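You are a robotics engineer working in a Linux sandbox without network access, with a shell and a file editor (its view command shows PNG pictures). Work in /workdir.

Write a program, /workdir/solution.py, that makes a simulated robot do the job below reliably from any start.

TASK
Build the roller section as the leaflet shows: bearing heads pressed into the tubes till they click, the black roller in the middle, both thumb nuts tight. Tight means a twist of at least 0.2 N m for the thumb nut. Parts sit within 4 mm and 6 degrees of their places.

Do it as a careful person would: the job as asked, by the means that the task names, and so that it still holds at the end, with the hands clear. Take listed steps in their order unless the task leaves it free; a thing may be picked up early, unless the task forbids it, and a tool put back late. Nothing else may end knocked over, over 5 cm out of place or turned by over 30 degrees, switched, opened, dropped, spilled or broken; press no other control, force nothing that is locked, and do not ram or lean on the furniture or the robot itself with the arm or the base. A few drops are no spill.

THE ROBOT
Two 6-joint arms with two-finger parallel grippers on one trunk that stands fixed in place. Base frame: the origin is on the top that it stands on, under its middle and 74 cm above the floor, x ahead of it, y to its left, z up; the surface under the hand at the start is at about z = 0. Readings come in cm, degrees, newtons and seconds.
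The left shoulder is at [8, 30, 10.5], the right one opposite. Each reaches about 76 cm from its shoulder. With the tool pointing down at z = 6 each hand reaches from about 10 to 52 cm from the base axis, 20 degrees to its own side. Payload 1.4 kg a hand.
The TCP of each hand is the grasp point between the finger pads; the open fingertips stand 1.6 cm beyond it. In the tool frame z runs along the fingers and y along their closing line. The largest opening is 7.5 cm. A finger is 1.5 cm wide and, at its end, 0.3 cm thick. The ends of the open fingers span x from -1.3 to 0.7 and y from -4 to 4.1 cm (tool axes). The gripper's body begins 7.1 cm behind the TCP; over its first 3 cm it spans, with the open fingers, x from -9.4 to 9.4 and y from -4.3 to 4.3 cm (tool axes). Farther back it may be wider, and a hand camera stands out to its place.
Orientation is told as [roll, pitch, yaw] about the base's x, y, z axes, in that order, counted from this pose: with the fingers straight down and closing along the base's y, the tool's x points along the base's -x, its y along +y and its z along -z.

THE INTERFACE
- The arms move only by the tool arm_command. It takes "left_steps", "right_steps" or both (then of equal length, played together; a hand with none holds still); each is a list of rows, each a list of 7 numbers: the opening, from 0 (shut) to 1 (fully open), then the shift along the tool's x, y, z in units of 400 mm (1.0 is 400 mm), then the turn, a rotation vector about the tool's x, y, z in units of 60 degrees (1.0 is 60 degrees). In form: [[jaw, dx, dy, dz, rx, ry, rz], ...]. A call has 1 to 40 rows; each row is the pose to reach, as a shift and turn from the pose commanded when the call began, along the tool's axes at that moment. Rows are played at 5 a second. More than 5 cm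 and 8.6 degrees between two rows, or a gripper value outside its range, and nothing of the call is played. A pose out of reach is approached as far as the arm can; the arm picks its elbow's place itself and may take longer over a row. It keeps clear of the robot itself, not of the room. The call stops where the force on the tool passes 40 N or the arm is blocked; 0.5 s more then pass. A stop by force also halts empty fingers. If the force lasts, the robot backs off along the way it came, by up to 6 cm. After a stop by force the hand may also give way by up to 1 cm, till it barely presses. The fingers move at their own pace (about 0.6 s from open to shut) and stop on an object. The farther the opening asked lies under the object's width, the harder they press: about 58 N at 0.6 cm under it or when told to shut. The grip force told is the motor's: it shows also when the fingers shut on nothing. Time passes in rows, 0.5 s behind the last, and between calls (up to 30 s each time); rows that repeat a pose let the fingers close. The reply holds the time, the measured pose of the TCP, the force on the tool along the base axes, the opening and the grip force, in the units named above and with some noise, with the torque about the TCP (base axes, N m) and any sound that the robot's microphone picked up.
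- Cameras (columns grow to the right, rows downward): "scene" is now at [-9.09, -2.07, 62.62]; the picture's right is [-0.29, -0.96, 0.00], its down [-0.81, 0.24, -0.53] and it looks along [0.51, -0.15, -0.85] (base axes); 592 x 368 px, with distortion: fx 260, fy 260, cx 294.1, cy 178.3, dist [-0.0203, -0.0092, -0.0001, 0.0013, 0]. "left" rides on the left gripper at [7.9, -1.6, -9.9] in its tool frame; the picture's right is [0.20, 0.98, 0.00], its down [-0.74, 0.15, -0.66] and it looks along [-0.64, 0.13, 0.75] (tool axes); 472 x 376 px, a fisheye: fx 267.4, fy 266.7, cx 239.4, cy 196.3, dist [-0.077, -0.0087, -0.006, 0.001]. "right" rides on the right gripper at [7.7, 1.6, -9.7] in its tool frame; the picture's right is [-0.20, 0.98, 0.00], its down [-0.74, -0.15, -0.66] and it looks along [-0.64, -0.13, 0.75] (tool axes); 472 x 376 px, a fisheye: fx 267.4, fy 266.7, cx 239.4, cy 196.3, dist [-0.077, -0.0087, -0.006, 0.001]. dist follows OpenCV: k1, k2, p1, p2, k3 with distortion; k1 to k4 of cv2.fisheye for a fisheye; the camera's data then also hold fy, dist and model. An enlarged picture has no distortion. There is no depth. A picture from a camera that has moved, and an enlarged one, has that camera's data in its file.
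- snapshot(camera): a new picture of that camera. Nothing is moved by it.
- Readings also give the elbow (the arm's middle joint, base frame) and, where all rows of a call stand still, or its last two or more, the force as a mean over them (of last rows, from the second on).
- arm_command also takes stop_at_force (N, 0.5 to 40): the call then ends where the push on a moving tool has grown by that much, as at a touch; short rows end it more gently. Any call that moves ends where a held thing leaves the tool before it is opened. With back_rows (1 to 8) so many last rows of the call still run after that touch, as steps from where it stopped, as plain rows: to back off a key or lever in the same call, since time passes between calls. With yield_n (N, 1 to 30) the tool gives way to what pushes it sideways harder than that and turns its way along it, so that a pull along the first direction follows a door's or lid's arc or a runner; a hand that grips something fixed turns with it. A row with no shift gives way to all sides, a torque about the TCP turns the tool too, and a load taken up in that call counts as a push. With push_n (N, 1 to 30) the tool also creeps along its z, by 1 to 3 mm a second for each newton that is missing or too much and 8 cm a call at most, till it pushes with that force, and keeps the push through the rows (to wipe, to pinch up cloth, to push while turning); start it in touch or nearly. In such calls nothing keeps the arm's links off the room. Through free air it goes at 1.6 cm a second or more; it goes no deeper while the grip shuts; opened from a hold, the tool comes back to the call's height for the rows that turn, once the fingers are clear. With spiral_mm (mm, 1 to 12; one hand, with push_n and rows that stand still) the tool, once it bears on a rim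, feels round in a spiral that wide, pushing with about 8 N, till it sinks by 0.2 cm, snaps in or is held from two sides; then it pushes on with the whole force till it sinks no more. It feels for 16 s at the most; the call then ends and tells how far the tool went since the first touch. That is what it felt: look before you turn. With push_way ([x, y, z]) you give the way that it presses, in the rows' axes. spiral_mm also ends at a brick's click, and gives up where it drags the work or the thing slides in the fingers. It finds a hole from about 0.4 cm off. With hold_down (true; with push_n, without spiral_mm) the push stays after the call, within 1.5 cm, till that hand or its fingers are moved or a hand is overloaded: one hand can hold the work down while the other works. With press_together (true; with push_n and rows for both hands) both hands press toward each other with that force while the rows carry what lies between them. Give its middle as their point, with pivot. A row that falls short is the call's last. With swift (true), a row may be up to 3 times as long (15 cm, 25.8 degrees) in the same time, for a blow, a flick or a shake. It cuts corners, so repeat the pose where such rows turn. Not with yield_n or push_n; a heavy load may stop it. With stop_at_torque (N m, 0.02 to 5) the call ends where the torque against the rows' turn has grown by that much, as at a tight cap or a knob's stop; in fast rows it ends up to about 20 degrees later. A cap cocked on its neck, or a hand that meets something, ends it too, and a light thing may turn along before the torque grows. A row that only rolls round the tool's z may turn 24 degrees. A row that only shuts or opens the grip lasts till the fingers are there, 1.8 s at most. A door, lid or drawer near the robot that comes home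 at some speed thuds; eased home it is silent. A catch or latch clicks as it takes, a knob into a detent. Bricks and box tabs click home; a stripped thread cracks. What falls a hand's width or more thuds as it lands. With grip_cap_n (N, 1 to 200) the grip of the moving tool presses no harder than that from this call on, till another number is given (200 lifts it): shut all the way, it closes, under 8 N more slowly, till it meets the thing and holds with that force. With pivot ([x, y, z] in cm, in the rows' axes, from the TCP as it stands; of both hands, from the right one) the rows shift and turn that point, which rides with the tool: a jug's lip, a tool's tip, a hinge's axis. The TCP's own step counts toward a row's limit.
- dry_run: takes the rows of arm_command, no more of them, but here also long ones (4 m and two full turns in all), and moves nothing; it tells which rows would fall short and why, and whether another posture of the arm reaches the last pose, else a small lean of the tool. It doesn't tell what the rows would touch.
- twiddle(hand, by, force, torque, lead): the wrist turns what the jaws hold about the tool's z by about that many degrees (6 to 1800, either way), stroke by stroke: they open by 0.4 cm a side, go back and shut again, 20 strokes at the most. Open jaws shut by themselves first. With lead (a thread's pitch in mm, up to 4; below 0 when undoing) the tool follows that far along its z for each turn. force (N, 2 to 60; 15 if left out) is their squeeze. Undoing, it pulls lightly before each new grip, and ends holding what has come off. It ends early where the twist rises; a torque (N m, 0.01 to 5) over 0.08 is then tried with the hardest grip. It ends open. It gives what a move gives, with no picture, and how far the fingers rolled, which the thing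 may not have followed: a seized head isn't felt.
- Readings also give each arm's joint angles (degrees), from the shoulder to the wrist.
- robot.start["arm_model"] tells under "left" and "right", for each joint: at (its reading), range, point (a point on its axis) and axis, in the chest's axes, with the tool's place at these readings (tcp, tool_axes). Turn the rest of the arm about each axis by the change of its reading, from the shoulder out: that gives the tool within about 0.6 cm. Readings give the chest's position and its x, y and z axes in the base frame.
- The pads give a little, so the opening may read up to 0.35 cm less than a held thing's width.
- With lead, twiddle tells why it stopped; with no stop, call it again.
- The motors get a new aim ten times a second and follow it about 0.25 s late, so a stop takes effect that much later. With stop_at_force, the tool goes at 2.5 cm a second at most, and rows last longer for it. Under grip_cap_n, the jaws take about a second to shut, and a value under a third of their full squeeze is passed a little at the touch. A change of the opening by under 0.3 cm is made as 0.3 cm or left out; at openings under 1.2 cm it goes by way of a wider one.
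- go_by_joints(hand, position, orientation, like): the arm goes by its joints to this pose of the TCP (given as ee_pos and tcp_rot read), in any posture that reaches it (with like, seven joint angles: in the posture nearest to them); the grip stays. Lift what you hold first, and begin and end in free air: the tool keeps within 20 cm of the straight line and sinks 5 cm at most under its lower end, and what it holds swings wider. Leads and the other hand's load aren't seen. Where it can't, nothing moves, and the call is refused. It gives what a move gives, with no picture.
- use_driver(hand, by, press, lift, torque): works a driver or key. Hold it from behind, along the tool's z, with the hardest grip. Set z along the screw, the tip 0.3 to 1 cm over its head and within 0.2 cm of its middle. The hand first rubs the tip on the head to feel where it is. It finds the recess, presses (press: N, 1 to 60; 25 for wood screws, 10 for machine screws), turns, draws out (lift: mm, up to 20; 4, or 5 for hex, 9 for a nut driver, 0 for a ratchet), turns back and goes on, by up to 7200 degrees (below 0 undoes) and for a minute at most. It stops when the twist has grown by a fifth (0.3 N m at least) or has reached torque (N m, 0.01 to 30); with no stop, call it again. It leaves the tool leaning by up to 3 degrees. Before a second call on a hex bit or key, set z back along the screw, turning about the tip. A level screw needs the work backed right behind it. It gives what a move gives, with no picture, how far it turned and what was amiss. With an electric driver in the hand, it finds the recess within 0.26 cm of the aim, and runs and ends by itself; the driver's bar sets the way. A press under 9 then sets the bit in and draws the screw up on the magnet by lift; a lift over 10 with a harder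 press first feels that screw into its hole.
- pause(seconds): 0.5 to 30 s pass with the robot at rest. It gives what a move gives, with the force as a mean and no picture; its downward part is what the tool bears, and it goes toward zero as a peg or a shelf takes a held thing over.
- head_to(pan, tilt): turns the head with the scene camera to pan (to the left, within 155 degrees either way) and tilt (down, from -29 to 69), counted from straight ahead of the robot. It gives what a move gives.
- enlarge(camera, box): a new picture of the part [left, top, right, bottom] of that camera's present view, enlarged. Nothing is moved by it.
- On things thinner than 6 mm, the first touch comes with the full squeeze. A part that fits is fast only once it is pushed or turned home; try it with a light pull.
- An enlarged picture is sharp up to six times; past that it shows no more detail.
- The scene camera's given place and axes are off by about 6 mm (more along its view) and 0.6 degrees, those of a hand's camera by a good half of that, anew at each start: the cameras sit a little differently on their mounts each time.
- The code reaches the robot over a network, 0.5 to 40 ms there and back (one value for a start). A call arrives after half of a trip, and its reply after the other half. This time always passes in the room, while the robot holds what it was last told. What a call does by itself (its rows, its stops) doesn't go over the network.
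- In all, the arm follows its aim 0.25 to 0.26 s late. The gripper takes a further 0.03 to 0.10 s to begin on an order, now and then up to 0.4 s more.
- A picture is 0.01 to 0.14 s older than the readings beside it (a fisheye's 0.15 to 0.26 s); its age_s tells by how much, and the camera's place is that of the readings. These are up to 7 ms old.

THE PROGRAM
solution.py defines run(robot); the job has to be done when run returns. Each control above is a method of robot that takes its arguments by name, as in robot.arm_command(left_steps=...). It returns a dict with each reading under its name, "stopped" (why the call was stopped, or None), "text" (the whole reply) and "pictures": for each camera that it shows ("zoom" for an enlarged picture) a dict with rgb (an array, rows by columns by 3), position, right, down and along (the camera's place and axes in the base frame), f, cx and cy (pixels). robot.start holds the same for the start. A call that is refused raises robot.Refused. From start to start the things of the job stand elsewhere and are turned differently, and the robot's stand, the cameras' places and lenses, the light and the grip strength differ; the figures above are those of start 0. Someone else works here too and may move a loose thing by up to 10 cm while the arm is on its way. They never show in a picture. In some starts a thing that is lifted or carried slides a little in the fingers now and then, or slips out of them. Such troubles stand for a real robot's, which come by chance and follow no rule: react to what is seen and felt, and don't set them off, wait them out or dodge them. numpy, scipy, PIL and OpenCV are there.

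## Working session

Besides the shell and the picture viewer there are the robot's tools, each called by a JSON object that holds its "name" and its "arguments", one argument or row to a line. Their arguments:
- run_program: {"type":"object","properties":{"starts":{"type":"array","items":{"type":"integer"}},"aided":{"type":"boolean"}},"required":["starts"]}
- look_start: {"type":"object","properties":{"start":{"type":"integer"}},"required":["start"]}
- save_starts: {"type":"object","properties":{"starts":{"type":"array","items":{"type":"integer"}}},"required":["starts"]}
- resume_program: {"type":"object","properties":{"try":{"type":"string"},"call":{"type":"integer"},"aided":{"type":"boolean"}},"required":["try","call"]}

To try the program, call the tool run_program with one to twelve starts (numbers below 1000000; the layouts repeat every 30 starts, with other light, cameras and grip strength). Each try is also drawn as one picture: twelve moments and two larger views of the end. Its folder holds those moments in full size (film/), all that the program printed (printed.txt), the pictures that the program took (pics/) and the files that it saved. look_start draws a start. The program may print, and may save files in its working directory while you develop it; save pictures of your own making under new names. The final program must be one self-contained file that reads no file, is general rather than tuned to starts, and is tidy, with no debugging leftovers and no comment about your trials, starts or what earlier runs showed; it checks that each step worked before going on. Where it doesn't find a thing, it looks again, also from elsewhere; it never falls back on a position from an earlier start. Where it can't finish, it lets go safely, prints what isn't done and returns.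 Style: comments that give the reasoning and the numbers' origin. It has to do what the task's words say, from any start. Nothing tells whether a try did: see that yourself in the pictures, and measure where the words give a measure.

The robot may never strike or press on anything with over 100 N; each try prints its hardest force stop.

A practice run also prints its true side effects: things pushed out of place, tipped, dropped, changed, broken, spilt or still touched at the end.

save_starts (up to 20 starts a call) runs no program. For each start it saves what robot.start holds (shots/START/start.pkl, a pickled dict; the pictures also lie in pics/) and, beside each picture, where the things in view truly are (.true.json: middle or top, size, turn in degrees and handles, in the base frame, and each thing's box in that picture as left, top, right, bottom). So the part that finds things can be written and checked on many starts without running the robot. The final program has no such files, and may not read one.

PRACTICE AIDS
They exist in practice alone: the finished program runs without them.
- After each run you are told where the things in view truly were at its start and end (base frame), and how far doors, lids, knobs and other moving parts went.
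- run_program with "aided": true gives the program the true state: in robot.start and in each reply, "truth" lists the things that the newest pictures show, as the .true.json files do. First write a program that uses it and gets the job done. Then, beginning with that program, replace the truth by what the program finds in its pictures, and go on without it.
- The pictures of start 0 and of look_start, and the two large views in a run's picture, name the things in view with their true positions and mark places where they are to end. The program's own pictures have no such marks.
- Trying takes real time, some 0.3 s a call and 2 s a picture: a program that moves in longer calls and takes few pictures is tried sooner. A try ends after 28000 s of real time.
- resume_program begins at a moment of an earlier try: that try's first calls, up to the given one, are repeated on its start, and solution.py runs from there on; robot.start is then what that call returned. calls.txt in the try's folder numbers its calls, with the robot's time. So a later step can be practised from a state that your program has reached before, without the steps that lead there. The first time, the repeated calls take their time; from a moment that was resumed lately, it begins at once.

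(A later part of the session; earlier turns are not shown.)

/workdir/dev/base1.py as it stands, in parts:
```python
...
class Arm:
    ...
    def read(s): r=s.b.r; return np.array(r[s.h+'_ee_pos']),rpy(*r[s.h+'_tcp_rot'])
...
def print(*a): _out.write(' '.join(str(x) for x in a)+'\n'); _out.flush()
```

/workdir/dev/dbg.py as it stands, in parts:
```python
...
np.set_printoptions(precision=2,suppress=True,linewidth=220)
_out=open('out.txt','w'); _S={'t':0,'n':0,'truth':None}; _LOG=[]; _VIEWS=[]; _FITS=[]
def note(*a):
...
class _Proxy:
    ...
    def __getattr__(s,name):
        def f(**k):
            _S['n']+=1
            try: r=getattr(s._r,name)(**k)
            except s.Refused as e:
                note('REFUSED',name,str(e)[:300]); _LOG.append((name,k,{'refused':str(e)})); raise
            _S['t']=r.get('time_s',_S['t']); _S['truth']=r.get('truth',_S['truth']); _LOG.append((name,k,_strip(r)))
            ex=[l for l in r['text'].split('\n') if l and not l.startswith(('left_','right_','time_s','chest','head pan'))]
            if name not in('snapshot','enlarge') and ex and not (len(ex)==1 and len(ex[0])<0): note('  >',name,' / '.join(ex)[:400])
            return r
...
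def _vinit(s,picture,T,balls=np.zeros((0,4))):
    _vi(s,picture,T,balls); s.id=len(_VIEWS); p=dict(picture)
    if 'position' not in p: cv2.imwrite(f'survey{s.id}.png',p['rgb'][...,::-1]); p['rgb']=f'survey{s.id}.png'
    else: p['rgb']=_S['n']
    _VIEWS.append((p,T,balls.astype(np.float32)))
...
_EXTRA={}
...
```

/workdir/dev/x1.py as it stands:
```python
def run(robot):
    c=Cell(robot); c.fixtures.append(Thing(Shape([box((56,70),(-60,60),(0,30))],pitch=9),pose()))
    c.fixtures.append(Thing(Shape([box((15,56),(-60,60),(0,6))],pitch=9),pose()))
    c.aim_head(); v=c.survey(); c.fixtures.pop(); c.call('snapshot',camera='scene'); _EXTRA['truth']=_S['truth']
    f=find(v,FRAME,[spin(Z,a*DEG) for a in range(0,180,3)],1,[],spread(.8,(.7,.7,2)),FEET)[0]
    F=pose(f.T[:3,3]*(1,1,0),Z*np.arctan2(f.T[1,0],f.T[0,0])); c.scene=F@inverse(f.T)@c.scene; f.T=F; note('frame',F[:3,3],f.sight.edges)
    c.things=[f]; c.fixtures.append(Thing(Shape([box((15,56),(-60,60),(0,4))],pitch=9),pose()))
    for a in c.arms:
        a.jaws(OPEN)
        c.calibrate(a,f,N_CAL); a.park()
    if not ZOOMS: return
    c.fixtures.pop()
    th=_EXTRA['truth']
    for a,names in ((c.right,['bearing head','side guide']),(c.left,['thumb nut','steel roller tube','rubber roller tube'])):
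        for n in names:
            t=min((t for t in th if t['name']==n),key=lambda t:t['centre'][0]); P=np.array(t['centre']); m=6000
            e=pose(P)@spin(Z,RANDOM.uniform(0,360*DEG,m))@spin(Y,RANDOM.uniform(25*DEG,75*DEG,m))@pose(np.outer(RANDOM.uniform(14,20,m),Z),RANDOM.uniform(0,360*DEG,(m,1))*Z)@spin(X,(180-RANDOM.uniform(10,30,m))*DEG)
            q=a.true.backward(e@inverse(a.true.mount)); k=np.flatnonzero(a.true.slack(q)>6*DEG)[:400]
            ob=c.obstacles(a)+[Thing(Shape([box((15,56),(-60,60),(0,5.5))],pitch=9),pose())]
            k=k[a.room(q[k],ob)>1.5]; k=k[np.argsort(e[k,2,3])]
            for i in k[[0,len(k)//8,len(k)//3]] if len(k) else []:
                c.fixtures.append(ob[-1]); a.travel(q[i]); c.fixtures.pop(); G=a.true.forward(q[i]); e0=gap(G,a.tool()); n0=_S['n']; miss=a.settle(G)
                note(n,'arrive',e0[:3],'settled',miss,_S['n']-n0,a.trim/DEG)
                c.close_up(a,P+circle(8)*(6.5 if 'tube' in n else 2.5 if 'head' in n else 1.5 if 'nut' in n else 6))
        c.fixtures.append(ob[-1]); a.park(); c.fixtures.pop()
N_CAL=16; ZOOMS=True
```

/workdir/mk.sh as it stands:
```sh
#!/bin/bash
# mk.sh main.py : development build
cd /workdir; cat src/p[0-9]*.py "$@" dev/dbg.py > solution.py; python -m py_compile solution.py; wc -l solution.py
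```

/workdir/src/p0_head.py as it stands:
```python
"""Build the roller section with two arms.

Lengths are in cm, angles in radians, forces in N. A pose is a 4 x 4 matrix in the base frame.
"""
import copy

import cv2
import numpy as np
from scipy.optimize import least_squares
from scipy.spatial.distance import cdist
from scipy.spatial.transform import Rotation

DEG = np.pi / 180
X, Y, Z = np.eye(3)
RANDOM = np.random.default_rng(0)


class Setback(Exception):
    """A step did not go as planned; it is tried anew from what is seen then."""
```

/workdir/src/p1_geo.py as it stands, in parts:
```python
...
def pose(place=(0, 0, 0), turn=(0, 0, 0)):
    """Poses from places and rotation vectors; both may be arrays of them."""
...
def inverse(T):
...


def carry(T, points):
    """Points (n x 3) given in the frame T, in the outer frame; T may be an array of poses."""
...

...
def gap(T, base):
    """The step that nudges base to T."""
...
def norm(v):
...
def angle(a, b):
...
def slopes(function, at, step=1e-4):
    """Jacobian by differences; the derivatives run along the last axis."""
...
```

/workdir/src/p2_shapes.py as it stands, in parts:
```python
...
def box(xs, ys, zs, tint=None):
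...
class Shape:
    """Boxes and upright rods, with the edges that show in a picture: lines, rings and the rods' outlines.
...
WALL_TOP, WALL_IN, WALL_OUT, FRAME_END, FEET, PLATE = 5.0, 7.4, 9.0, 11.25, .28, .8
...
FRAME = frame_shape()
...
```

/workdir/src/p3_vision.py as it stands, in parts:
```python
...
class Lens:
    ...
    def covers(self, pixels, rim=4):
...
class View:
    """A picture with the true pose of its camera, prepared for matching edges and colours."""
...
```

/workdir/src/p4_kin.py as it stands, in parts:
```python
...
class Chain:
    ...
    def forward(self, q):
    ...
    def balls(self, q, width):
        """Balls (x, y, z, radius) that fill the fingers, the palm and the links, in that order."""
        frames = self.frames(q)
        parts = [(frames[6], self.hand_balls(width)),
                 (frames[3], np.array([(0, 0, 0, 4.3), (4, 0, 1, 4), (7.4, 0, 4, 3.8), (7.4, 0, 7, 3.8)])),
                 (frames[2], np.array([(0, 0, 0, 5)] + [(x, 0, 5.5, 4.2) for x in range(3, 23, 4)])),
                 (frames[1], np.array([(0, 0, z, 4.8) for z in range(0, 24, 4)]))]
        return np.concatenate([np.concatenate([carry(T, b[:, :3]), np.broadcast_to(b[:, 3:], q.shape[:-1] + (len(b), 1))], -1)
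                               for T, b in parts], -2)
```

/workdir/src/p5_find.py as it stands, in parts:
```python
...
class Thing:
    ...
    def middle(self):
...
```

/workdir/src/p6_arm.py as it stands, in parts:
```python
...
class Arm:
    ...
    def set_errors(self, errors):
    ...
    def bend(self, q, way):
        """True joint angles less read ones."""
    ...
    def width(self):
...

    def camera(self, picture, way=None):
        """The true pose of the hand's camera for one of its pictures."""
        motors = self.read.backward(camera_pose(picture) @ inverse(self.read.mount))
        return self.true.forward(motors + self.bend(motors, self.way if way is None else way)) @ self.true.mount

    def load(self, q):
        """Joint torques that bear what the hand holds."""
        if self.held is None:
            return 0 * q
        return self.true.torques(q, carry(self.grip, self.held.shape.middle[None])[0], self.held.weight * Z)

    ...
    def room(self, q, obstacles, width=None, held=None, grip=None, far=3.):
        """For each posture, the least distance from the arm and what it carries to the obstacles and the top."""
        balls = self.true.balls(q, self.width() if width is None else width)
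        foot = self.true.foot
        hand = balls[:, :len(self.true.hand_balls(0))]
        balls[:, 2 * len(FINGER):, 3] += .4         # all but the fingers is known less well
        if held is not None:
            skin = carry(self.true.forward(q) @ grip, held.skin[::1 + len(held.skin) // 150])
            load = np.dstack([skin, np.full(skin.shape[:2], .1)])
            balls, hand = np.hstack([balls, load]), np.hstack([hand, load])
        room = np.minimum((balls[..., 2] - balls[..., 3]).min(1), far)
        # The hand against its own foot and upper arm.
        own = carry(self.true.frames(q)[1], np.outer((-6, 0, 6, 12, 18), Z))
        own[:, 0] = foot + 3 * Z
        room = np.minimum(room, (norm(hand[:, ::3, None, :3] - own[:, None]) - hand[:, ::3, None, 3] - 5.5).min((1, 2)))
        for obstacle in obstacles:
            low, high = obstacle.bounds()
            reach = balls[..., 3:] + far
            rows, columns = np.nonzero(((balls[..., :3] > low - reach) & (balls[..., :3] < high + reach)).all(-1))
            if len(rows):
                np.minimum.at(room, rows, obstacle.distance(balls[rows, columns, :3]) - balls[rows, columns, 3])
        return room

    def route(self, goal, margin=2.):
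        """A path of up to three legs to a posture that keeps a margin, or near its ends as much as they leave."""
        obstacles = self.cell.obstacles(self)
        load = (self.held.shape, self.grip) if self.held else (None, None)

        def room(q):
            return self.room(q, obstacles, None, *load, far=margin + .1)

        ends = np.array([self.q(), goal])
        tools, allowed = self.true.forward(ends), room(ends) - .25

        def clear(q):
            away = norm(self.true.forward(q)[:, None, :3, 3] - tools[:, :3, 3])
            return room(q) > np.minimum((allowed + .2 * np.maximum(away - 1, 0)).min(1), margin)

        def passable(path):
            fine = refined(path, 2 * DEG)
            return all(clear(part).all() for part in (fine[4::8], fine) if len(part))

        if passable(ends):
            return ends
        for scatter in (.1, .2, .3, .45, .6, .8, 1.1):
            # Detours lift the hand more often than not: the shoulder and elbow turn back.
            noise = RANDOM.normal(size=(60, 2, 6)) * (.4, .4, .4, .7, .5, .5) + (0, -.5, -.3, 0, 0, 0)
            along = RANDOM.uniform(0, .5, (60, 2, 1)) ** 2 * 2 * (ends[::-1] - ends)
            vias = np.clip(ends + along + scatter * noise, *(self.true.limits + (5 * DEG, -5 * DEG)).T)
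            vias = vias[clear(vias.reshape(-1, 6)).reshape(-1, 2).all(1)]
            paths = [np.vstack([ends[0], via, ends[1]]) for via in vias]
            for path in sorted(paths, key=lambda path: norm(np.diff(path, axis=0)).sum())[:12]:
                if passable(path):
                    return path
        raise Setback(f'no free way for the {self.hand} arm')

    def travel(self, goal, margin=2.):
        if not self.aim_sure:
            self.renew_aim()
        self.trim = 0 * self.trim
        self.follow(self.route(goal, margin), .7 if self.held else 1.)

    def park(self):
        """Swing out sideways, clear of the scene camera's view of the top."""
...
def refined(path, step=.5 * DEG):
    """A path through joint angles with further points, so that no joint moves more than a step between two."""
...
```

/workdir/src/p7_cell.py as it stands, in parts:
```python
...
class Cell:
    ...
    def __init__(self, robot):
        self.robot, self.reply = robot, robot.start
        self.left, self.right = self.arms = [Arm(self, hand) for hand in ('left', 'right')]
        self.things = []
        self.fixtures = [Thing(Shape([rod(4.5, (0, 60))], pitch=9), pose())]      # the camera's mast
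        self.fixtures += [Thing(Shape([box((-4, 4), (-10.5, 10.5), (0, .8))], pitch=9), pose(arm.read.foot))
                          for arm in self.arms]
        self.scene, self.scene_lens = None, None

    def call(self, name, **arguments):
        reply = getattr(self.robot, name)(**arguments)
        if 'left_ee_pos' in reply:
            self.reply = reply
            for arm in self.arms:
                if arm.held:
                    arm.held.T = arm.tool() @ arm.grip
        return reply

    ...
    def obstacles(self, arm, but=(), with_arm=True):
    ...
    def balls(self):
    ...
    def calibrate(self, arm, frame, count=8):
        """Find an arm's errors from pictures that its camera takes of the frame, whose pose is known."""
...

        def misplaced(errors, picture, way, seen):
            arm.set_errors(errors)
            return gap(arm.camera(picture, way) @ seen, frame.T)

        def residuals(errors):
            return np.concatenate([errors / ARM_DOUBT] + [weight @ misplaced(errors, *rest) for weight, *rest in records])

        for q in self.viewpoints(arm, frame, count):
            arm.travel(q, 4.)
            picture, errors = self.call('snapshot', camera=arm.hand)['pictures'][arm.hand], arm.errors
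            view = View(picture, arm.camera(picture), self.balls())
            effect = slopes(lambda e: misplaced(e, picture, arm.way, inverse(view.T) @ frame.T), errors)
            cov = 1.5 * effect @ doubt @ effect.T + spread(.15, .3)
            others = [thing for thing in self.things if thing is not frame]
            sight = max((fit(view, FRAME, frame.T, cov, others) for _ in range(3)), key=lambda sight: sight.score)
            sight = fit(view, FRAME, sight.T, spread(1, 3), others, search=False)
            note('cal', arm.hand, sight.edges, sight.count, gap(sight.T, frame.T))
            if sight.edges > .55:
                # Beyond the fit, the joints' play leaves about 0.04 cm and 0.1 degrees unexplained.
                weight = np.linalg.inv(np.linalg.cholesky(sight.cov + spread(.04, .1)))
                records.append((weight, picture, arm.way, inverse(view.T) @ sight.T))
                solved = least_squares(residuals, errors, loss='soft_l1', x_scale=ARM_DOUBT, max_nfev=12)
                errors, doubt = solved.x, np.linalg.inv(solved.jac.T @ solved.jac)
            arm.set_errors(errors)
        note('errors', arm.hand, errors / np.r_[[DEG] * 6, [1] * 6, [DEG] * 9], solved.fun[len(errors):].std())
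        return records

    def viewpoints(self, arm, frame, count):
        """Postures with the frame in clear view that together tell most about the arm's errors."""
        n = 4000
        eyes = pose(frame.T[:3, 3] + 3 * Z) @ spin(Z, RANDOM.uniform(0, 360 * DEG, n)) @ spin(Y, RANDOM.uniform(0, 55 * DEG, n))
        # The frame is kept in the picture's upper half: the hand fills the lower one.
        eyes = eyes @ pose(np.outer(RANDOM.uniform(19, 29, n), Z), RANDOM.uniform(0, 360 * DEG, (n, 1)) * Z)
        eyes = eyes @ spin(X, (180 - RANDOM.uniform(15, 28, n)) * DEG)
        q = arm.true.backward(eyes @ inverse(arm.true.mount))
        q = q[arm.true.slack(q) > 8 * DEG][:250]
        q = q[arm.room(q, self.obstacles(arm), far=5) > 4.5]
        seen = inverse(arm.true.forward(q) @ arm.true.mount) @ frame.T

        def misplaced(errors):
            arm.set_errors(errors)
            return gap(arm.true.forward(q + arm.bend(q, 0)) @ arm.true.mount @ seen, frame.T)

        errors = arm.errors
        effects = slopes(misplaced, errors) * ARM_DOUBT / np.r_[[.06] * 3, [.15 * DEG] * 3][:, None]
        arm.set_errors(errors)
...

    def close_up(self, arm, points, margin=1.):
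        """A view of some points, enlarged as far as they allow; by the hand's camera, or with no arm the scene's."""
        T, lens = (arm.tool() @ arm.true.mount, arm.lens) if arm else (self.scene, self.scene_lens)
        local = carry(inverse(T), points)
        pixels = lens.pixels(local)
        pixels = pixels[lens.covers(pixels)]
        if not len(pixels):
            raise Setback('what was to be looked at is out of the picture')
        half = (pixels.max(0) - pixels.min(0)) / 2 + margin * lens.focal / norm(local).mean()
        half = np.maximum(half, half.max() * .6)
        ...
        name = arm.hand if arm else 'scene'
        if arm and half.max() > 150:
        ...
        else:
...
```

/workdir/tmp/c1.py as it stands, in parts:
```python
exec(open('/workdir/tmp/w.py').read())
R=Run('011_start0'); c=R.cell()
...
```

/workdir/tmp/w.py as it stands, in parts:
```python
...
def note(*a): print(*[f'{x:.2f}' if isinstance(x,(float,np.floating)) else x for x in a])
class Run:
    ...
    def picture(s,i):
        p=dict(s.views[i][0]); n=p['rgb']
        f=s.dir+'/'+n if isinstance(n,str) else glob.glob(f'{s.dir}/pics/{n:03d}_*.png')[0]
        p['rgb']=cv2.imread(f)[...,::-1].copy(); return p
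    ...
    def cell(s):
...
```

View /workdir/tmp/m.png

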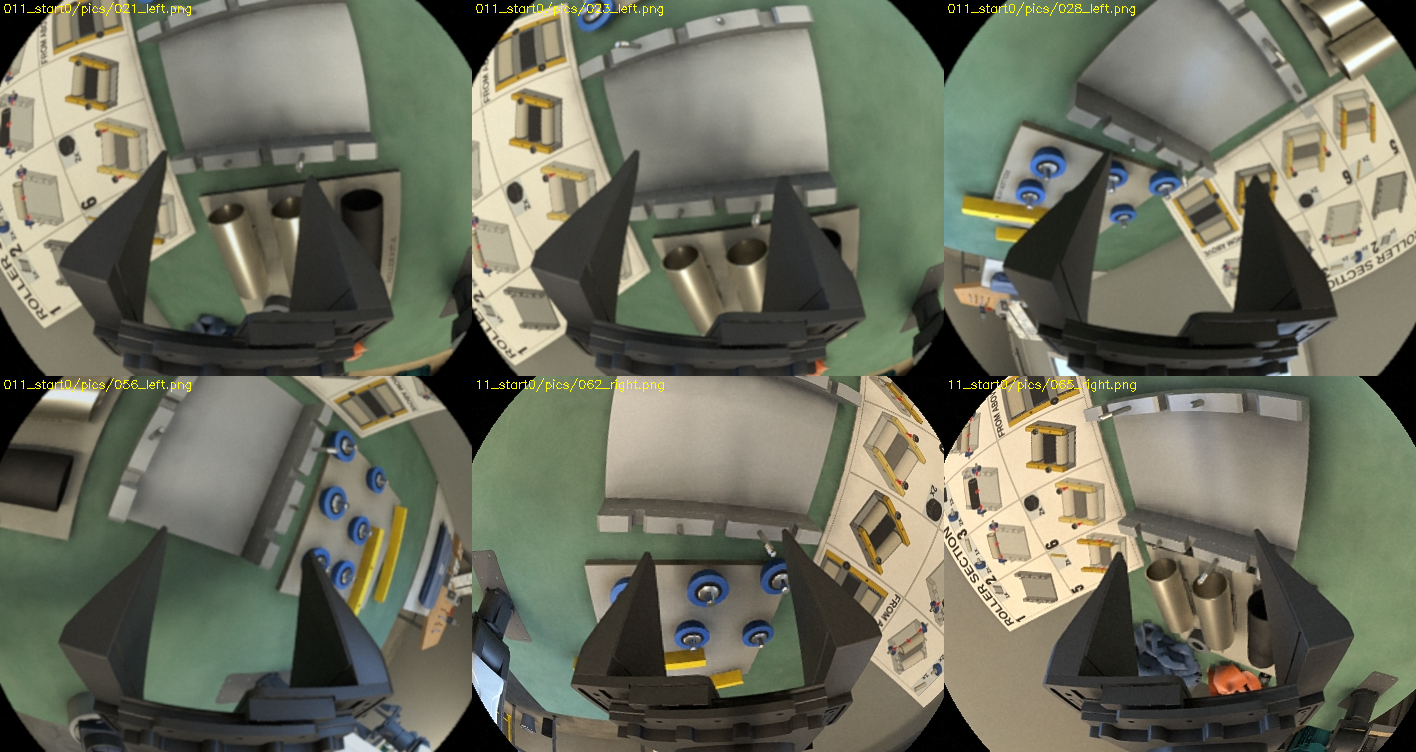

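```bash
cd /workdir; python - <<'E'
import re
s=open('src/p6_arm.py').read()
a=s.index("    def camera(self, picture, way=None):"); b=s.index("    def load(self, q):")
s=s[:a]+'''    def camera(self, motors=None, way=None):
        """The true pose of the hand's camera, now or at other readings."""
        if motors is None:
            motors, way = self.motors(), self.way
        return self.true.forward(motors + self.bend(motors, way)) @ self.true.mount

'''+s[b:]
open('src/p6_arm.py','w').write(s)
s=open('src/p7_cell.py').read()
s=s.replace('''        def misplaced(errors, picture, way, seen):
            arm.set_errors(errors)
            return gap(arm.camera(picture, way) @ seen, frame.T)
''','''        def misplaced(errors, motors, way, seen):
            arm.set_errors(errors)
            return gap(arm.camera(motors, way) @ seen, frame.T)
''')
s=s.replace('''            picture, errors = self.call('snapshot', camera=arm.hand)['pictures'][arm.hand], arm.errors
            view = View(picture, arm.camera(picture), self.balls())
            effect = slopes(lambda e: misplaced(e, picture, arm.way, inverse(view.T) @ frame.T), errors)
''','''            view, errors, motors = self.look(arm), arm.errors, arm.motors()
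            effect = slopes(lambda e: misplaced(e, motors, arm.way, inverse(view.T) @ frame.T), errors)
''')
s=s.replace("records.append((weight, picture, arm.way,","records.append((weight, motors, arm.way,")
a=s.index("        n = 4000\n"); b=s.index("        seen = inverse(arm.true.forward(q)")
s=s[:a]+'''        low, high = (arm.true.limits + (8 * DEG, -8 * DEG)).T
        q = RANDOM.uniform(np.maximum(low, np.array([-90, -20, -60, -70, -60, -110]) * DEG),
                           np.minimum(high, np.array([90, 70, 70, 110, 60, 110]) * DEG), (60000, 6))
        eyes = arm.true.forward(q) @ arm.true.mount
        toward = eyes[:, :3, 3] - frame.middle()
        keep = (norm(toward) > 18) & (norm(toward) < 36) & (angle(toward, Z) < 58 * DEG)
        q, eyes = q[keep], eyes[keep]
        # The hand fills the picture's lower part; of the frame's corners all but two have to show above it.
        corners = np.array([(x, y, WALL_TOP) for x in (-FRAME_END, -4, 4, FRAME_END) for y in (-WALL_OUT, WALL_OUT)])
        local = carry(inverse(eyes) @ frame.T, corners)
        pixels = arm.lens.pixels(local)
        q = q[(arm.lens.covers(pixels) & (local[..., 2] > 5) & (pixels[..., 1] < 225)).sum(1) >= 6][:400]
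        q = q[arm.room(q, self.obstacles(arm), far=5) > 4.5]
        note('viewpoints', len(q))
'''+s[b:]
a=s.index("    def close_up(self")
s=s[:a]+'''    def look(self, arm, box=None):
        """A view by the hand's camera, or with no arm the scene's; enlarged if a box is given."""
        name = arm.hand if arm else 'scene'
        if self.moved:
            self.call('pause', seconds=.5)      # a picture is up to 0.26 s old, and the arm 0.25 s late
        if box is None:
            picture = self.call('snapshot', camera=name)['pictures'][name]
        else:
            picture = self.call('enlarge', camera=name, box=[int(c) for c in box])['pictures']['zoom']
        if not arm:
            return View(picture, self.scene, self.balls())
        return View(picture, arm.camera(), self.balls())

    def close_up(self, arm, points, margin=1.):
        """A view of some points, enlarged as far as they allow."""
        T, lens = (arm.camera(), arm.lens) if arm else (self.scene, self.scene_lens)
        local = carry(inverse(T), points)
        pixels = lens.pixels(local)
        pixels = pixels[lens.covers(pixels)]
        if not len(pixels):
            raise Setback('what was to be looked at is out of the picture')
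        half = (pixels.max(0) - pixels.min(0)) / 2 + margin * lens.focal / norm(local).mean()
        half = np.maximum(half, half.max() * .6)
        corners = np.clip((pixels.max(0) + pixels.min(0)) / 2 + np.outer((-1, 1), np.maximum(half, 35)), 0, lens.size)
        return self.look(arm, None if arm and half.max() > 150 else corners.ravel())
'''
s=s.replace("        self.scene, self.scene_lens = None, None\n","        self.scene, self.scene_lens = None, None\n        self.moved = False\n")
s=s.replace("            self.reply = reply\n","            self.reply, self.moved = reply, name != 'pause'\n")
open('src/p7_cell.py','w').write(s)
E
python - <<'E'
import json
for f in ('062_right','008_zoom'):
    print(json.load(open(f'/workdir/runs/011_start0/pics/{f}.json')))
import glob
for f in sorted(glob.glob('/workdir/runs/00[789]_start0/pics/*zoom.json'))[-12:]:
    d=json.load(open(f)); print(f,{k:d[k] for k in d if k not in('position',)})
E
```

```text
{'position': [32.83, -3.53, 25.76], 'right': [0.9657, 0.0805, 0.247], 'down': [-0.0837, -0.8036, 0.5894], 'along': [0.2458, -0.5898, -0.7692], 'f': 267.4, 'cx': 239.4, 'cy': 196.3, 'fy': 266.7, 'dist': [-0.077, -0.0087, -0.006, 0.001], 'model': 'fisheye', 'age_s': 0.238}
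{'position': [-8.46, 0.01, 62.98], 'right': [0.0009, -1.0, 0.0], 'down': [-0.8193, -0.0008, -0.5734], 'along': [0.5734, 0.0005, -0.8193], 'f': 969.9, 'cx': 1073.5, 'cy': 320.6, 'age_s': 0.031}
/workdir/runs/009_start0/pics/023_zoom.json {'right': [-0.9991, -0.0312, -0.0316], 'down': [-0.0442, 0.6266, 0.7781], 'along': [-0.0044, 0.7787, -0.6274], 'f': 395.5, 'cx': 209.2, 'cy': 156.2, 'age_s': 0.244}
/workdir/runs/009_start0/pics/024_zoom.json {'right': [-0.9991, -0.0312, -0.0316], 'down': [-0.0442, 0.6266, 0.7781], 'along': [-0.0044, 0.7787, -0.6274], 'f': 1512.2, 'cx': 322.1, 'cy': 392.3, 'age_s': 0.231}
/workdir/runs/009_start0/pics/028_zoom.json {'right': [-0.9992, -0.0286, -0.0305], 'down': [-0.0417, 0.6267, 0.7781], 'along': [-0.0031, 0.7787, -0.6274], 'f': 395.5, 'cx': 209.2, 'cy': 156.2, 'age_s': 0.243}
/workdir/runs/009_start0/pics/029_zoom.json {'right': [-0.9992, -0.0286, -0.0305], 'down': [-0.0417, 0.6267, 0.7781], 'along': [-0.0031, 0.7787, -0.6274], 'f': 1520.0, 'cx': 232.2, 'cy': 392.3, 'age_s': 0.253}
/workdir/runs/009_start0/pics/033_zoom.json {'right': [0.999, -0.0381, 0.0254], 'down': [-0.0437, -0.6265, 0.7781], 'along': [-0.0137, -0.7785, -0.6275], 'f': 395.5, 'cx': 209.2, 'cy': 156.2, 'age_s': 0.222}
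/workdir/runs/009_start0/pics/034_zoom.json {'right': [0.999, -0.0381, 0.0254], 'down': [-0.0437, -0.6265, 0.7781], 'along': [-0.0137, -0.7785, -0.6275], 'f': 1448.2, 'cx': 522.6, 'cy': 390.7, 'age_s': 0.242}
/workdir/runs/009_start0/pics/037_zoom.json {'right': [0.9989, -0.0387, 0.0264], 'down': [-0.0449, -0.6268, 0.7779], 'along': [-0.0135, -0.7782, -0.6278], 'f': 395.5, 'cx': 209.2, 'cy': 156.2, 'age_s': 0.231}
/workdir/runs/009_start0/pics/038_zoom.json {'right': [0.9989, -0.0387, 0.0264], 'down': [-0.0449, -0.6268, 0.7779], 'along': [-0.0135, -0.7782, -0.6278], 'f': 1494.5, 'cx': 410.3, 'cy': 392.5, 'age_s': 0.227}
/workdir/runs/009_start0/pics/042_zoom.json {'right': [0.9989, -0.0388, 0.0274], 'down': [-0.0457, -0.6268, 0.7779], 'along': [-0.0129, -0.7782, -0.6279], 'f': 395.5, 'cx': 209.2, 'cy': 156.2, 'age_s': 0.229}
/workdir/runs/009_start0/pics/043_zoom.json {'right': [0.9989, -0.0388, 0.0274], 'down': [-0.0457, -0.6268, 0.7779], 'along': [-0.0129, -0.7782, -0.6279], 'f': 1512.2, 'cx': 322.1, 'cy': 392.3, 'age_s': 0.216}
/workdir/runs/009_start0/pics/046_zoom.json {'right': [0.9988, -0.0387, 0.0283], 'down': [-0.0464, -0.6268, 0.7778], 'along': [-0.0123, -0.7782, -0.6278], 'f': 395.5, 'cx': 209.2, 'cy': 156.2, 'age_s': 0.228}
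/workdir/runs/009_start0/pics/047_zoom.json {'right': [0.9988, -0.0387, 0.0283], 'down': [-0.0464, -0.6268, 0.7778], 'along': [-0.0123, -0.7782, -0.6278], 'f': 1520.0, 'cx': 232.2, 'cy': 392.3, 'age_s': 0.248}
```

```bash
cd /workdir; python - <<'E'
s=open('dev/dbg.py').read()
s=s.replace("_S={'t':0,'n':0,'truth':None}","_S={'t':0,'n':0,'truth':None,'p':0}")
s=s.replace("""l.startswith(('left_','right_','time_s','chest','head pan'))]""","""l.startswith(('left_','right_','time_s','chest','head pan')) and 'joints allow a turn' not in l]
            _S['p']+=len(r.get('pictures') or {})""")
s=s.replace("else: p['rgb']=_S['n']","else: p['rgb']=_S['p']")
open('dev/dbg.py','w').write(s)
s=open('tmp/w.py').read()
s=s.replace("glob.glob(f'{s.dir}/pics/{n:03d}_*.png')[0]","sorted((f for f in glob.glob(f'{s.dir}/pics/*.png') if '/000_' not in f),key=lambda f:int(f.split('/')[-1].split('_')[0]))[n-1]")
open('tmp/w.py','w').write(s)
s=open('dev/x1.py').read()
s=s.replace("        c.calibrate(a,f,N_CAL); a.park()","        _EXTRA['cal'+a.hand]=c.calibrate(a,f,N_CAL); _EXTRA['err'+a.hand]=a.errors; a.park()")
s=s.replace("note('frame',F[:3,3],f.sight.edges)","note('frame',F[:3,3],f.sight.edges); _EXTRA['frame']=F")
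open('dev/x1.py','w').write(s)
E
./mk.sh dev/x1.py
```

```text
1138 solution.py
```

{"name": "run_program", "arguments": {
  "starts": [0,13],
  "aided": true
}}

```text
start 0: the program ran to its end; ended at 100 s after 72 calls; force stops 0; side effects: none; picture: runs/012_start0/film.png
truly, at the start (base frame, cm): roller frame middle [39.2, -6.9, 4.4], turned -92.0 degrees; steel roller tube middle [45.9, 14.6, 3.7], turned 2.0 degrees; rubber roller tube middle [29.9, 14.0, 3.7], turned 2.0 degrees; steel roller tube middle [37.9, 14.3, 3.7], turned 2.0 degrees; side guide middle [29.4, -40.9, 2.4], turned 98.0 degrees; side guide middle [37.9, -50.7, 2.1], turned 113.0 degrees; bearing head middle [48.0, -22.8, 3.1], turned -136.0 degrees; bearing head middle [48.1, -34.1, 3.1], turned -168.0 degrees; bearing head middle [39.2, -24.6, 3.1], turned -107.0 degrees; bearing head middle [38.0, -33.5, 3.1], turned 90.0 degrees; bearing head middle [30.0, -25.7, 3.1], turned 90.0 degrees; bearing head middle [30.0, -33.5, 3.1], turned 90.0 degrees; thumb nut middle [28.9, 34.0, 1.2], turned -170.0 degrees; thumb nut middle [30.1, 24.5, 2.1], turned 92.0 degrees; bearing board middle [37.5, -35.5, 0.6], turned -90.0 degrees; tube board middle [37.3, 19.8, 1.8], turned -88.0 degrees
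truly, at the end (base frame, cm): roller frame middle [39.2, -6.9, 4.4], turned -92.0 degrees; steel roller tube middle [45.9, 14.6, 3.7], turned 2.0 degrees; rubber roller tube middle [29.9, 14.0, 3.7], turned 2.0 degrees; steel roller tube middle [37.9, 14.3, 3.7], turned 2.0 degrees; side guide middle [29.4, -40.9, 2.4], turned 98.0 degrees; side guide middle [37.9, -50.7, 2.1], turned 113.0 degrees; bearing head middle [48.0, -22.8, 3.1], turned -136.0 degrees; bearing head middle [48.1, -34.1, 3.1], turned -168.0 degrees; bearing head middle [39.2, -24.6, 3.1], turned -107.0 degrees; bearing head middle [38.0, -33.5, 3.1], turned 90.0 degrees; bearing head middle [30.0, -25.7, 3.1], turned 90.0 degrees; bearing head middle [30.0, -33.5, 3.1], turned 90.0 degrees; thumb nut middle [28.9, 34.0, 1.2], turned -170.0 degrees; thumb nut middle [30.1, 24.5, 2.1], turned 92.0 degrees; leaflet middle [63.5, -8.0, 13.3], turned -90.0 degrees; bearing board middle [37.5, -35.5, 0.6], turned -90.0 degrees
bot))
         ~~~~^^^^^^^^^^^^^^^
  File "solution.py", line 1079, in run
    _EXTRA['cal'+a.hand]=c.calibrate(a,f,N_CAL); _EXTRA['err'+a.hand]=a.errors; a.park()
                         ~~~~~~~~~~~^^^^^^^^^^^
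  File "solution.py", line 990, in calibrate
    arm.travel(q, 4.)
    ~~~~~~~~~~^^^^^^^
  File "solution.py", line 909, in travel
    self.follow(self.route(goal, margin), .7 if self.held else 1.)
                ~~~~~~~~~~^^^^^^^^^^^^^^
  File "solution.py", line 903, in route
    raise Setback(f'no free way for the {self.hand} arm')
<run_path>.Setback: no free way for the right arm

start 13: the program ran to its end; ended at 120 s after 72 calls; force stops 0; side effects: none; picture: runs/012_start13/film.png
truly, at the start (base frame, cm): roller frame middle [37.2, -6.7, 4.4], turned -1.0 degrees; steel roller tube middle [40.5, 16.0, 3.7], turned 1.0 degrees; rubber roller tube middle [24.5, 15.6, 3.7], turned 1.0 degrees; steel roller tube middle [32.5, 15.8, 3.7], turned 1.0 degrees; side guide middle [32.0, -41.0, 2.4], turned -87.0 degrees; side guide middle [39.5, -47.4, 2.4], turned 95.0 degrees; bearing head middle [39.1, -25.6, 3.1], turned 93.0 degrees; bearing head middle [39.6, -33.3, 3.1], turned 93.0 degrees; bearing head middle [31.1, -26.0, 3.1], turned 93.0 degrees; bearing head middle [31.6, -33.8, 3.1], turned 93.0 degrees; bearing head middle [22.0, -25.2, 3.1], turned -42.0 degrees; bearing head middle [23.6, -34.3, 3.1], turned 93.0 degrees; thumb nut middle [27.9, 31.6, 2.1], turned -12.0 degrees; thumb nut middle [24.9, 26.1, 2.1], turned 91.0 degrees; tube board middle [32.1, 21.3, 1.8], turned -89.0 degrees; bearing board middle [31.2, -35.8, 0.6], turned -87.0 degrees
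truly, at the end (base frame, cm): roller frame middle [37.2, -6.7, 4.4], turned -1.0 degrees; steel roller tube middle [40.5, 16.0, 3.7], turned 1.0 degrees; rubber roller tube middle [24.5, 15.6, 3.7], turned 1.0 degrees; steel roller tube middle [32.5, 15.8, 3.7], turned 1.0 degrees; side guide middle [32.0, -41.0, 2.4], turned -87.0 degrees; side guide middle [39.5, -47.4, 2.4], turned 95.0 degrees; bearing head middle [39.1, -25.6, 3.1], turned 93.0 degrees; bearing head middle [39.6, -33.3, 3.1], turned 93.0 degrees; bearing head middle [31.1, -26.0, 3.1], turned 93.0 degrees; bearing head middle [31.6, -33.8, 3.1], turned 93.0 degrees; bearing head middle [22.0, -25.2, 3.1], turned -42.0 degrees; bearing head middle [23.6, -34.3, 3.1], turned 93.0 degrees; thumb nut middle [27.9, 31.6, 2.1], turned -12.0 degrees; thumb nut middle [24.9, 26.1, 2.1], turned 91.0 degrees; bearing board middle [31.2, -35.8, 0.6], turned -87.0 degrees; leaflet middle [58.5, -8.0, 13.3], turned -90.0 degrees
bot))
         ~~~~^^^^^^^^^^^^^^^
  File "solution.py", line 1079, in run
    _EXTRA['cal'+a.hand]=c.calibrate(a,f,N_CAL); _EXTRA['err'+a.hand]=a.errors; a.park()
                         ~~~~~~~~~~~^^^^^^^^^^^
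  File "solution.py", line 990, in calibrate
    arm.travel(q, 4.)
    ~~~~~~~~~~^^^^^^^
  File "solution.py", line 909, in travel
    self.follow(self.route(goal, margin), .7 if self.held else 1.)
                ~~~~~~~~~~^^^^^^^^^^^^^^
  File "solution.py", line 903, in route
    raise Setback(f'no free way for the {self.hand} arm')
<run_path>.Setback: no free way for the right arm
```

```bash
cd /workdir; for s in 0 13; do cat runs/012_start$s/out.txt | cut -c1-260 | grep -v '^  '; done
```

```text
[15|11] frame [39.26 -7.32 -0.  ] 0.76
[16|26] viewpoints 3
[19|32] cal left 0.78 298 [-1.12  1.18 -0.74  0.    0.03 -0.04]
[22|36] cal left 0.68 273 [-0.23 -0.24  0.52 -0.02  0.02 -0.02]
[25|39] cal left 0.71 291 [-0.07 -0.01 -0.02  0.    0.   -0.  ]
[28|42] cal left 0.70 294 [-0.01  0.04 -0.01  0.   -0.   -0.01]
[31|44] cal left 0.71 296 [-0.04 -0.09  0.06 -0.    0.    0.  ]
[34|47] cal left 0.70 295 [-0.   -0.03 -0.   -0.    0.    0.  ]
[37|50] cal left 0.69 296 [-0.04  0.05 -0.05  0.   -0.   -0.01]
[40|52] cal left 0.71 296 [-0.01  0.01  0.02  0.    0.    0.  ]
[43|55] cal left 0.70 299 [ 0.12  0.08 -0.04 -0.   -0.   -0.  ]
[46|58] cal left 0.70 296 [-0.05 -0.04 -0.04 -0.   -0.   -0.01]
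[49|61] cal left 0.70 293 [-0.15 -0.06  0.07 -0.    0.    0.  ]
[52|64] cal left 0.71 296 [-0.01  0.08 -0.03  0.   -0.   -0.  ]
[55|67] cal left 0.70 299 [-0.    0.11 -0.01  0.   -0.   -0.  ]
[58|71] cal left 0.72 297 [-0.05  0.08 -0.02  0.    0.   -0.  ]
[61|74] cal left 0.72 296 [-0.02  0.1  -0.02  0.    0.    0.  ]
[64|80] cal left 0.69 239 [-0.34  0.01 -0.18 -0.    0.    0.01]
[64|80] errors left [-0.06  0.32  0.06 -2.97  2.15 -1.02 -1.13 -1.05  0.27 -0.07 -0.27 -0.2  -0.57  0.38  0.29  0.    0.11 -0.06 -0.08 -0.23  0.  ] 0.90
[66|89] viewpoints 4
[69|96] cal right 0.79 277 [ 1.55  3.98  1.63  0.07 -0.07 -0.04]
[72|100] cal right 0.82 212 [-0.2   0.13  0.33  0.01 -0.02 -0.01]
[72|100] Traceback (most recent call last):
<run_path>.Setback: no free way for the right arm

[72|100] real 100.31 cpu 33.59
[15|11] frame [37.55 -7.58 -0.  ] 0.85
[16|25] viewpoints 135
[19|33] cal left 0.70 322 [ 0.64  1.84 -0.58  0.02 -0.03 -0.01]
[22|37] cal left 0.81 226 [-0.21  0.07  0.2  -0.    0.   -0.01]
[25|41] cal left 0.82 220 [-0.16 -0.06  0.19 -0.01  0.   -0.01]
[28|45] cal left 0.85 218 [ 0.1   0.39  0.07  0.01 -0.   -0.01]
[31|48] cal left 0.74 222 [ 0.12  0.16 -0.05  0.   -0.    0.  ]
[34|53] cal left 0.71 292 [-0.27 -0.06 -0.11 -0.    0.    0.01]
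[37|57] cal left 0.70 284 [-0.02  0.05  0.1  -0.01  0.    0.01]
[40|62] cal left 0.76 350 [-0.16 -0.15  0.48 -0.01  0.   -0.  ]
[43|66] cal left 0.74 231 [-0.12  0.16  0.1  -0.    0.    0.  ]
[46|75] cal left 0.69 318 [ 0.08 -0.06 -0.01 -0.   -0.   -0.01]
[49|79] cal left 0.76 313 [-0.16 -0.12 -0.04 -0.    0.01 -0.01]
[52|84] cal left 0.81 285 [ 0.05 -0.06  0.01 -0.    0.01 -0.  ]
[55|89] cal left 0.79 344 [ 0.   -0.01  0.1  -0.01  0.01  0.01]
[58|93] cal left 0.77 300 [-0.03 -0.03  0.05  0.    0.01  0.  ]
[61|97] cal left 0.80 315 [ 0.1   0.02 -0.1   0.   -0.    0.  ]
[64|102] cal left 0.76 261 [ 0.09 -0.1   0.09 -0.01  0.    0.  ]
[64|102] errors left [ 0.02 -0.18  0.56 -1.27 -0.45 -2.55  0.01 -0.57  0.31  0.3  -0.13  0.6  -0.31 -0.08 -0.18  0.    0.12  0.    0.09  0.34  0.  ] 1.41
[66|110] viewpoints 78
[69|115] cal right 0.69 358 [ 0.04  0.28 -0.34  0.01 -0.02 -0.02]
[72|120] cal right 0.73 349 [-0.28 -0.06  0.07 -0.    0.   -0.  ]
[72|120] Traceback (most recent call last):
<run_path>.Setback: no free way for the right arm

[72|120] real 111.66 cpu 33.52
```

```bash
cd /workdir; cat > tmp/d1.py <<'E'
exec(open('/workdir/tmp/w.py').read())
for name in ('012_start0','012_start13'):
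    R=Run(name); c=R.cell(); c.reply=dict([r for n,k,r in R.log if 'left_ee_pos' in r][-1]); frame=Thing(FRAME,R.extra['frame']); c.things=[frame]
    c.fixtures.append(Thing(Shape([box((56,70),(-60,60),(0,30))],pitch=9),pose())); c.fixtures.append(Thing(Shape([box((15,56),(-60,60),(0,4))],pitch=9),pose()))
    for arm in c.arms:
        print(arm.true.limits.T/DEG, arm.q()/DEG)
        low, high = (arm.true.limits + (8 * DEG, -8 * DEG)).T
        t=time.time()
        q = RANDOM.uniform(np.maximum(low, np.array([-90, -20, -60, -70, -60, -110]) * DEG),np.minimum(high, np.array([90, 70, 70, 110, 60, 110]) * DEG), (60000, 6))
        eyes = arm.true.forward(q) @ arm.true.mount
        toward = eyes[:, :3, 3] - frame.middle()
        keep = (norm(toward) > 18) & (norm(toward) < 36) & (angle(toward, Z) < 58 * DEG)
        q, eyes = q[keep], eyes[keep]; print(len(q),time.time()-t)
        corners = np.array([(x, y, WALL_TOP) for x in (-FRAME_END, -4, 4, FRAME_END) for y in (-WALL_OUT, WALL_OUT)])
        local = carry(inverse(eyes) @ frame.T, corners)
        pixels = arm.lens.pixels(local)
        q = q[(arm.lens.covers(pixels) & (local[..., 2] > 5) & (pixels[..., 1] < 225)).sum(1) >= 6][:400]; print(len(q))
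        print('none',(arm.room(q,[],far=5)>4.5).sum(),[(arm.room(q,[o],far=5)>4.5).sum() for o in c.obstacles(arm)],time.time()-t)
        print(np.percentile(q,[5,50,95],axis=0)/DEG)
        print('here',[arm.room(arm.q()[None],[o],far=5)[0].round(1) for o in c.obstacles(arm)])
E
python tmp/d1.py
```

```text
[[-173.  -88.  -88.  -88.  -88. -118.]
 [ 148.  118.   85.   88.   88.  118.]] [105.61  13.24  -4.72  65.1   -2.47   0.58]
3659 0.15290164947509766
198
none 195 [np.int64(183), np.int64(174), np.int64(6), np.int64(195), np.int64(174), np.int64(138), np.int64(68), np.int64(73), np.int64(96)] 0.23882317543029785
[[-78.18 -14.04 -38.7   -3.82 -54.12 -98.97]
 [-45.73  10.69   1.3   54.03  -3.42 -32.01]
 [-10.23  35.74  44.92  78.29  52.73 101.3 ]]
here [np.float64(5.0), np.float64(5.0), np.float64(4.5), np.float64(5.0), np.float64(5.0), np.float64(5.0), np.float64(5.0), np.float64(5.0), np.float64(5.0)]
[[-148.  -88.  -88.  -88.  -88. -118.]
 [ 173.  118.   85.   88.   88.  118.]] [ 55.72  -9.02  15.76  36.23 -41.22 -69.3 ]
4499 0.1326160430908203
207
none 201 [np.int64(187), np.int64(184), np.int64(201), np.int64(8), np.int64(190), np.int64(113), np.int64(201), np.int64(201), np.int64(201)] 0.20307064056396484
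[[-15.32 -17.84 -24.14  30.38 -54.36 -97.99]
 [ 32.61   0.4   12.29  61.89   0.94   4.87]
 [ 77.49  27.29  45.81  78.47  57.   100.01]]
here [np.float64(5.0), np.float64(5.0), np.float64(5.0), np.float64(4.5), np.float64(5.0), np.float64(5.0), np.float64(5.0), np.float64(5.0), np.float64(5.0)]
[[-173.  -88.  -88.  -88.  -88. -118.]
 [ 148.  118.   85.   88.   88.  118.]] [105.79  14.66  -5.08  62.55   0.72   3.03]
3667 0.11467719078063965
221
none 215 [np.int64(204), np.int64(186), np.int64(215), np.int64(215), np.int64(203), np.int64(175), np.int64(214), np.int64(215), np.int64(215)] 0.18338370323181152
[[ -83.52  -13.17  -37.97   -8.07  -54.4  -103.76]
 [ -49.51    6.95    3.24   54.31   -2.41  -10.43]
 [ -12.28   34.5    46.64   76.74   50.82   99.94]]
here [np.float64(5.0), np.float64(5.0), np.float64(4.5), np.float64(5.0), np.float64(5.0), np.float64(5.0), np.float64(5.0), np.float64(5.0), np.float64(5.0)]
[[-148.  -88.  -88.  -88.  -88. -118.]
 [ 173.  118.   85.   88.   88.  118.]] [-35.13  -4.1   40.15  78.05  59.88 102.68]
4753 0.12436485290527344
208
none 197 [np.int64(182), np.int64(172), np.int64(197), np.int64(197), np.int64(185), np.int64(100), np.int64(197), np.int64(197), np.int64(197)] 0.19795465469360352
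[[-14.   -18.1  -16.66  28.25 -55.48 -89.7 ]
 [ 30.79  -1.53  13.74  64.53   7.27   3.28]
 [ 83.67  25.07  47.03  77.55  56.57  98.84]]
here [np.float64(5.0), np.float64(5.0), np.float64(5.0), np.float64(4.5), np.float64(5.0), np.float64(4.6), np.float64(5.0), np.float64(5.0), np.float64(5.0)]
```

```bash
cd /workdir; python - <<'E'
s=open('src/p6_arm.py').read()
a=s.index("    def route(self"); b=s.index("    def travel(self")
s=s[:a]+'''    def route(self, goal, margin=2.):
        """A path to a posture that keeps a margin, or near its ends as much as they leave.

        Random postures are joined into a road map; only the legs of the shortest way are tested.
        """
        obstacles = self.cell.obstacles(self)
        load = (self.held.shape, self.grip) if self.held else (None, None)

        def room(q):
            return self.room(q, obstacles, None, *load, far=margin + .1)

        nodes = ends = np.array([self.q(), goal])
        tools, allowed = self.true.forward(ends), room(ends) - .25

        def clear(q):
            away = norm(self.true.forward(q)[:, None, :3, 3] - tools[:, :3, 3])
            return room(q) > np.minimum((allowed + .15 * np.maximum(away - 1, 0)).min(1), margin)

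        def passable(a, b):
            fine = refined(nodes[[a, b]], 1.5 * DEG)
            return all(clear(part).all() for part in (fine[3::6], fine) if len(part))

        tested = {}
        for scatter in (.1, .2, .3, .45, .6, .8, 1.1):
            # Detours lift the hand more often than not: the shoulder and elbow turn back.
            noise = RANDOM.normal(size=(40, 6)) * (.4, .4, .4, .7, .6, .6) + (0, -.4, -.3, 0, 0, 0)
            vias = ends[0] + RANDOM.beta(.3, .3, (40, 1)) * (ends[1] - ends[0]) + scatter * noise
            vias = np.clip(vias, *(self.true.limits + (5 * DEG, -5 * DEG)).T)
            nodes = np.vstack([nodes, vias[clear(vias)]])
            costs = cdist(nodes, nodes) + .05
            for leg, free in tested.items():
                costs[leg] = costs[leg[::-1]] = costs[leg] if free else np.inf
            for _ in range(40):
                before, stops = dijkstra(costs, indices=1, return_predecessors=True)[1], [0]
                while before[stops[-1]] >= 0:
                    stops.append(before[stops[-1]])
                if stops[-1] != 1:
                    break
                for leg in zip(stops, stops[1:]):
                    if leg not in tested:
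                        tested[leg] = passable(*leg)
                    if not tested[leg]:
                        costs[leg] = costs[leg[::-1]] = np.inf
                        break
                else:
                    return nodes[stops]
        raise Setback(f'no free way for the {self.hand} arm')

'''+s[b:]
s=s.replace("        balls = self.true.balls(q, self.width() if width is None else width)\n","        balls = self.true.balls(q, self.width() if width is None else width)[:, :-3]    # the shoulder stays put\n")
open('src/p6_arm.py','w').write(s)
s=open('src/p4_kin.py').read()
s=s.replace("for z in range(0, 24, 4)]))]","for z in range(20, -4, -4)]))]")
open('src/p4_kin.py','w').write(s)
s=open('src/p0_head.py').read()
s=s.replace("from scipy.spatial.distance","from scipy.sparse.csgraph import dijkstra\nfrom scipy.spatial.distance")
open('src/p0_head.py','w').write(s)
s=open('src/p7_cell.py').read()
s=s.replace("(60000, 6))","(100000, 6))").replace("arm.travel(q, 4.)","arm.travel(q, 3.5)").replace("far=5) > 4.5]","far=5) > 4]")
open('src/p7_cell.py','w').write(s)
E
cat > tmp/d1.py <<'E'
exec(open('/workdir/tmp/w.py').read())
for name in ('012_start0','012_start13'):
    R=Run(name); c=R.cell(); c.reply=dict([r for n,k,r in R.log if 'left_ee_pos' in r][-1]); frame=Thing(FRAME,R.extra['frame']); c.things=[frame]
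    c.fixtures.append(Thing(Shape([box((56,70),(-60,60),(0,30))],pitch=9),pose())); c.fixtures.append(Thing(Shape([box((15,56),(-60,60),(0,4))],pitch=9),pose()))
    arm=c.right
    t=time.time(); Q=c.viewpoints(arm,frame,16); print(time.time()-t)
    for q in Q:
        t=time.time()
        try: p=arm.route(q,3.5); print(q/DEG,len(p),round(time.time()-t,2))
        except Setback: print('fail',q/DEG,time.time()-t)
        arm.q=lambda q=q:q
E
python tmp/d1.py
```

```text
viewpoints 238
0.3119008541107178
[ 76.88 -19.37  39.92  64.28 -54.11 -87.41] 2 0.01
[ 73.85  11.21  24.77  72.45 -57.67 -66.09] 2 0.01
[  36.54   20.69  -31.09   71.18   -2.12 -102.31] 2 0.01
[   9.85   -5.43    7.43   34.92   33.6  -102.68] 2 0.01
[ 20.12 -14.2   11.18  45.63   4.86 -90.77] 2 0.01
[ 25.74  25.91 -17.56  79.64  26.82 -60.83] 2 0.01
[  8.3  -11.36  10.41  74.72  57.03 -23.84] 2 0.01
[-24.5    1.42  35.6   78.15  56.41  22.81] 2 0.01
[-20.39   8.71  34.49  74.53  57.94  52.79] 2 0.01
[-39.03  -2.15  36.13  79.67  53.28  67.28] 2 0.01
[-40.67 -17.19  52.02  52.33  53.39  81.87] 2 0.01
[ 4.29 -1.7  20.45 23.5  40.4  73.64] 2 0.01
[ 59.3   29.66 -36.43  68.58 -24.78  55.43] 2 0.01
[ 75.64   3.24  -4.32  75.77 -57.89 103.75] 2 0.01
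[ 53.59 -19.54  13.07  79.79 -40.95  54.63] 2 0.01
[ 54.61 -19.2   34.71  20.14 -37.48 103.34] 2 0.01
viewpoints 263
0.2792172431945801
[ -1.36 -10.29  39.12  61.13  58.78  96.01] 2 0.01
[-25.44  -1.52  39.93  16.87  56.09 109.05] 2 0.01
[ -9.61   6.8   31.09  11.05  57.34 106.74] 2 0.01
[ 23.74  25.21 -31.88  77.86   3.51  68.84] 3 0.18
[ 52.8   21.77 -42.13  77.03 -28.65  82.29] 2 0.01
[ 68.17 -18.91  10.43  53.34 -25.08  36.07] 2 0.01
[ 60.52 -19.27  15.76  70.48 -56.28   5.04] 2 0.01
[ 72.06  26.16  -7.4   79.13 -55.88   6.17] 2 0.01
[ 16.57 -17.03  19.33  38.73   6.66 -67.51] 2 0.02
[  8.24 -12.9   22.66  30.93  42.23 -96.27] 2 0.01
[  21.63   -6.7    19.02   79.47   16.86 -104.92] 2 0.02
[  4.33  18.66 -28.19  76.4   33.53 -75.95] 2 0.02
[ 66.68  28.02  -3.65  73.08 -37.96 -84.61] 2 0.02
[ 66.15  31.43 -13.93  73.27 -55.31 -87.27] 2 0.02
[-41.42 -12.81  41.82  66.72  59.17  30.41] 3 0.06
[-42.46  -7.05  43.28  73.9   50.64  36.92] 2 0.01
```

```bash
cd /workdir; ./mk.sh dev/x1.py
```

```text
1154 solution.py
```

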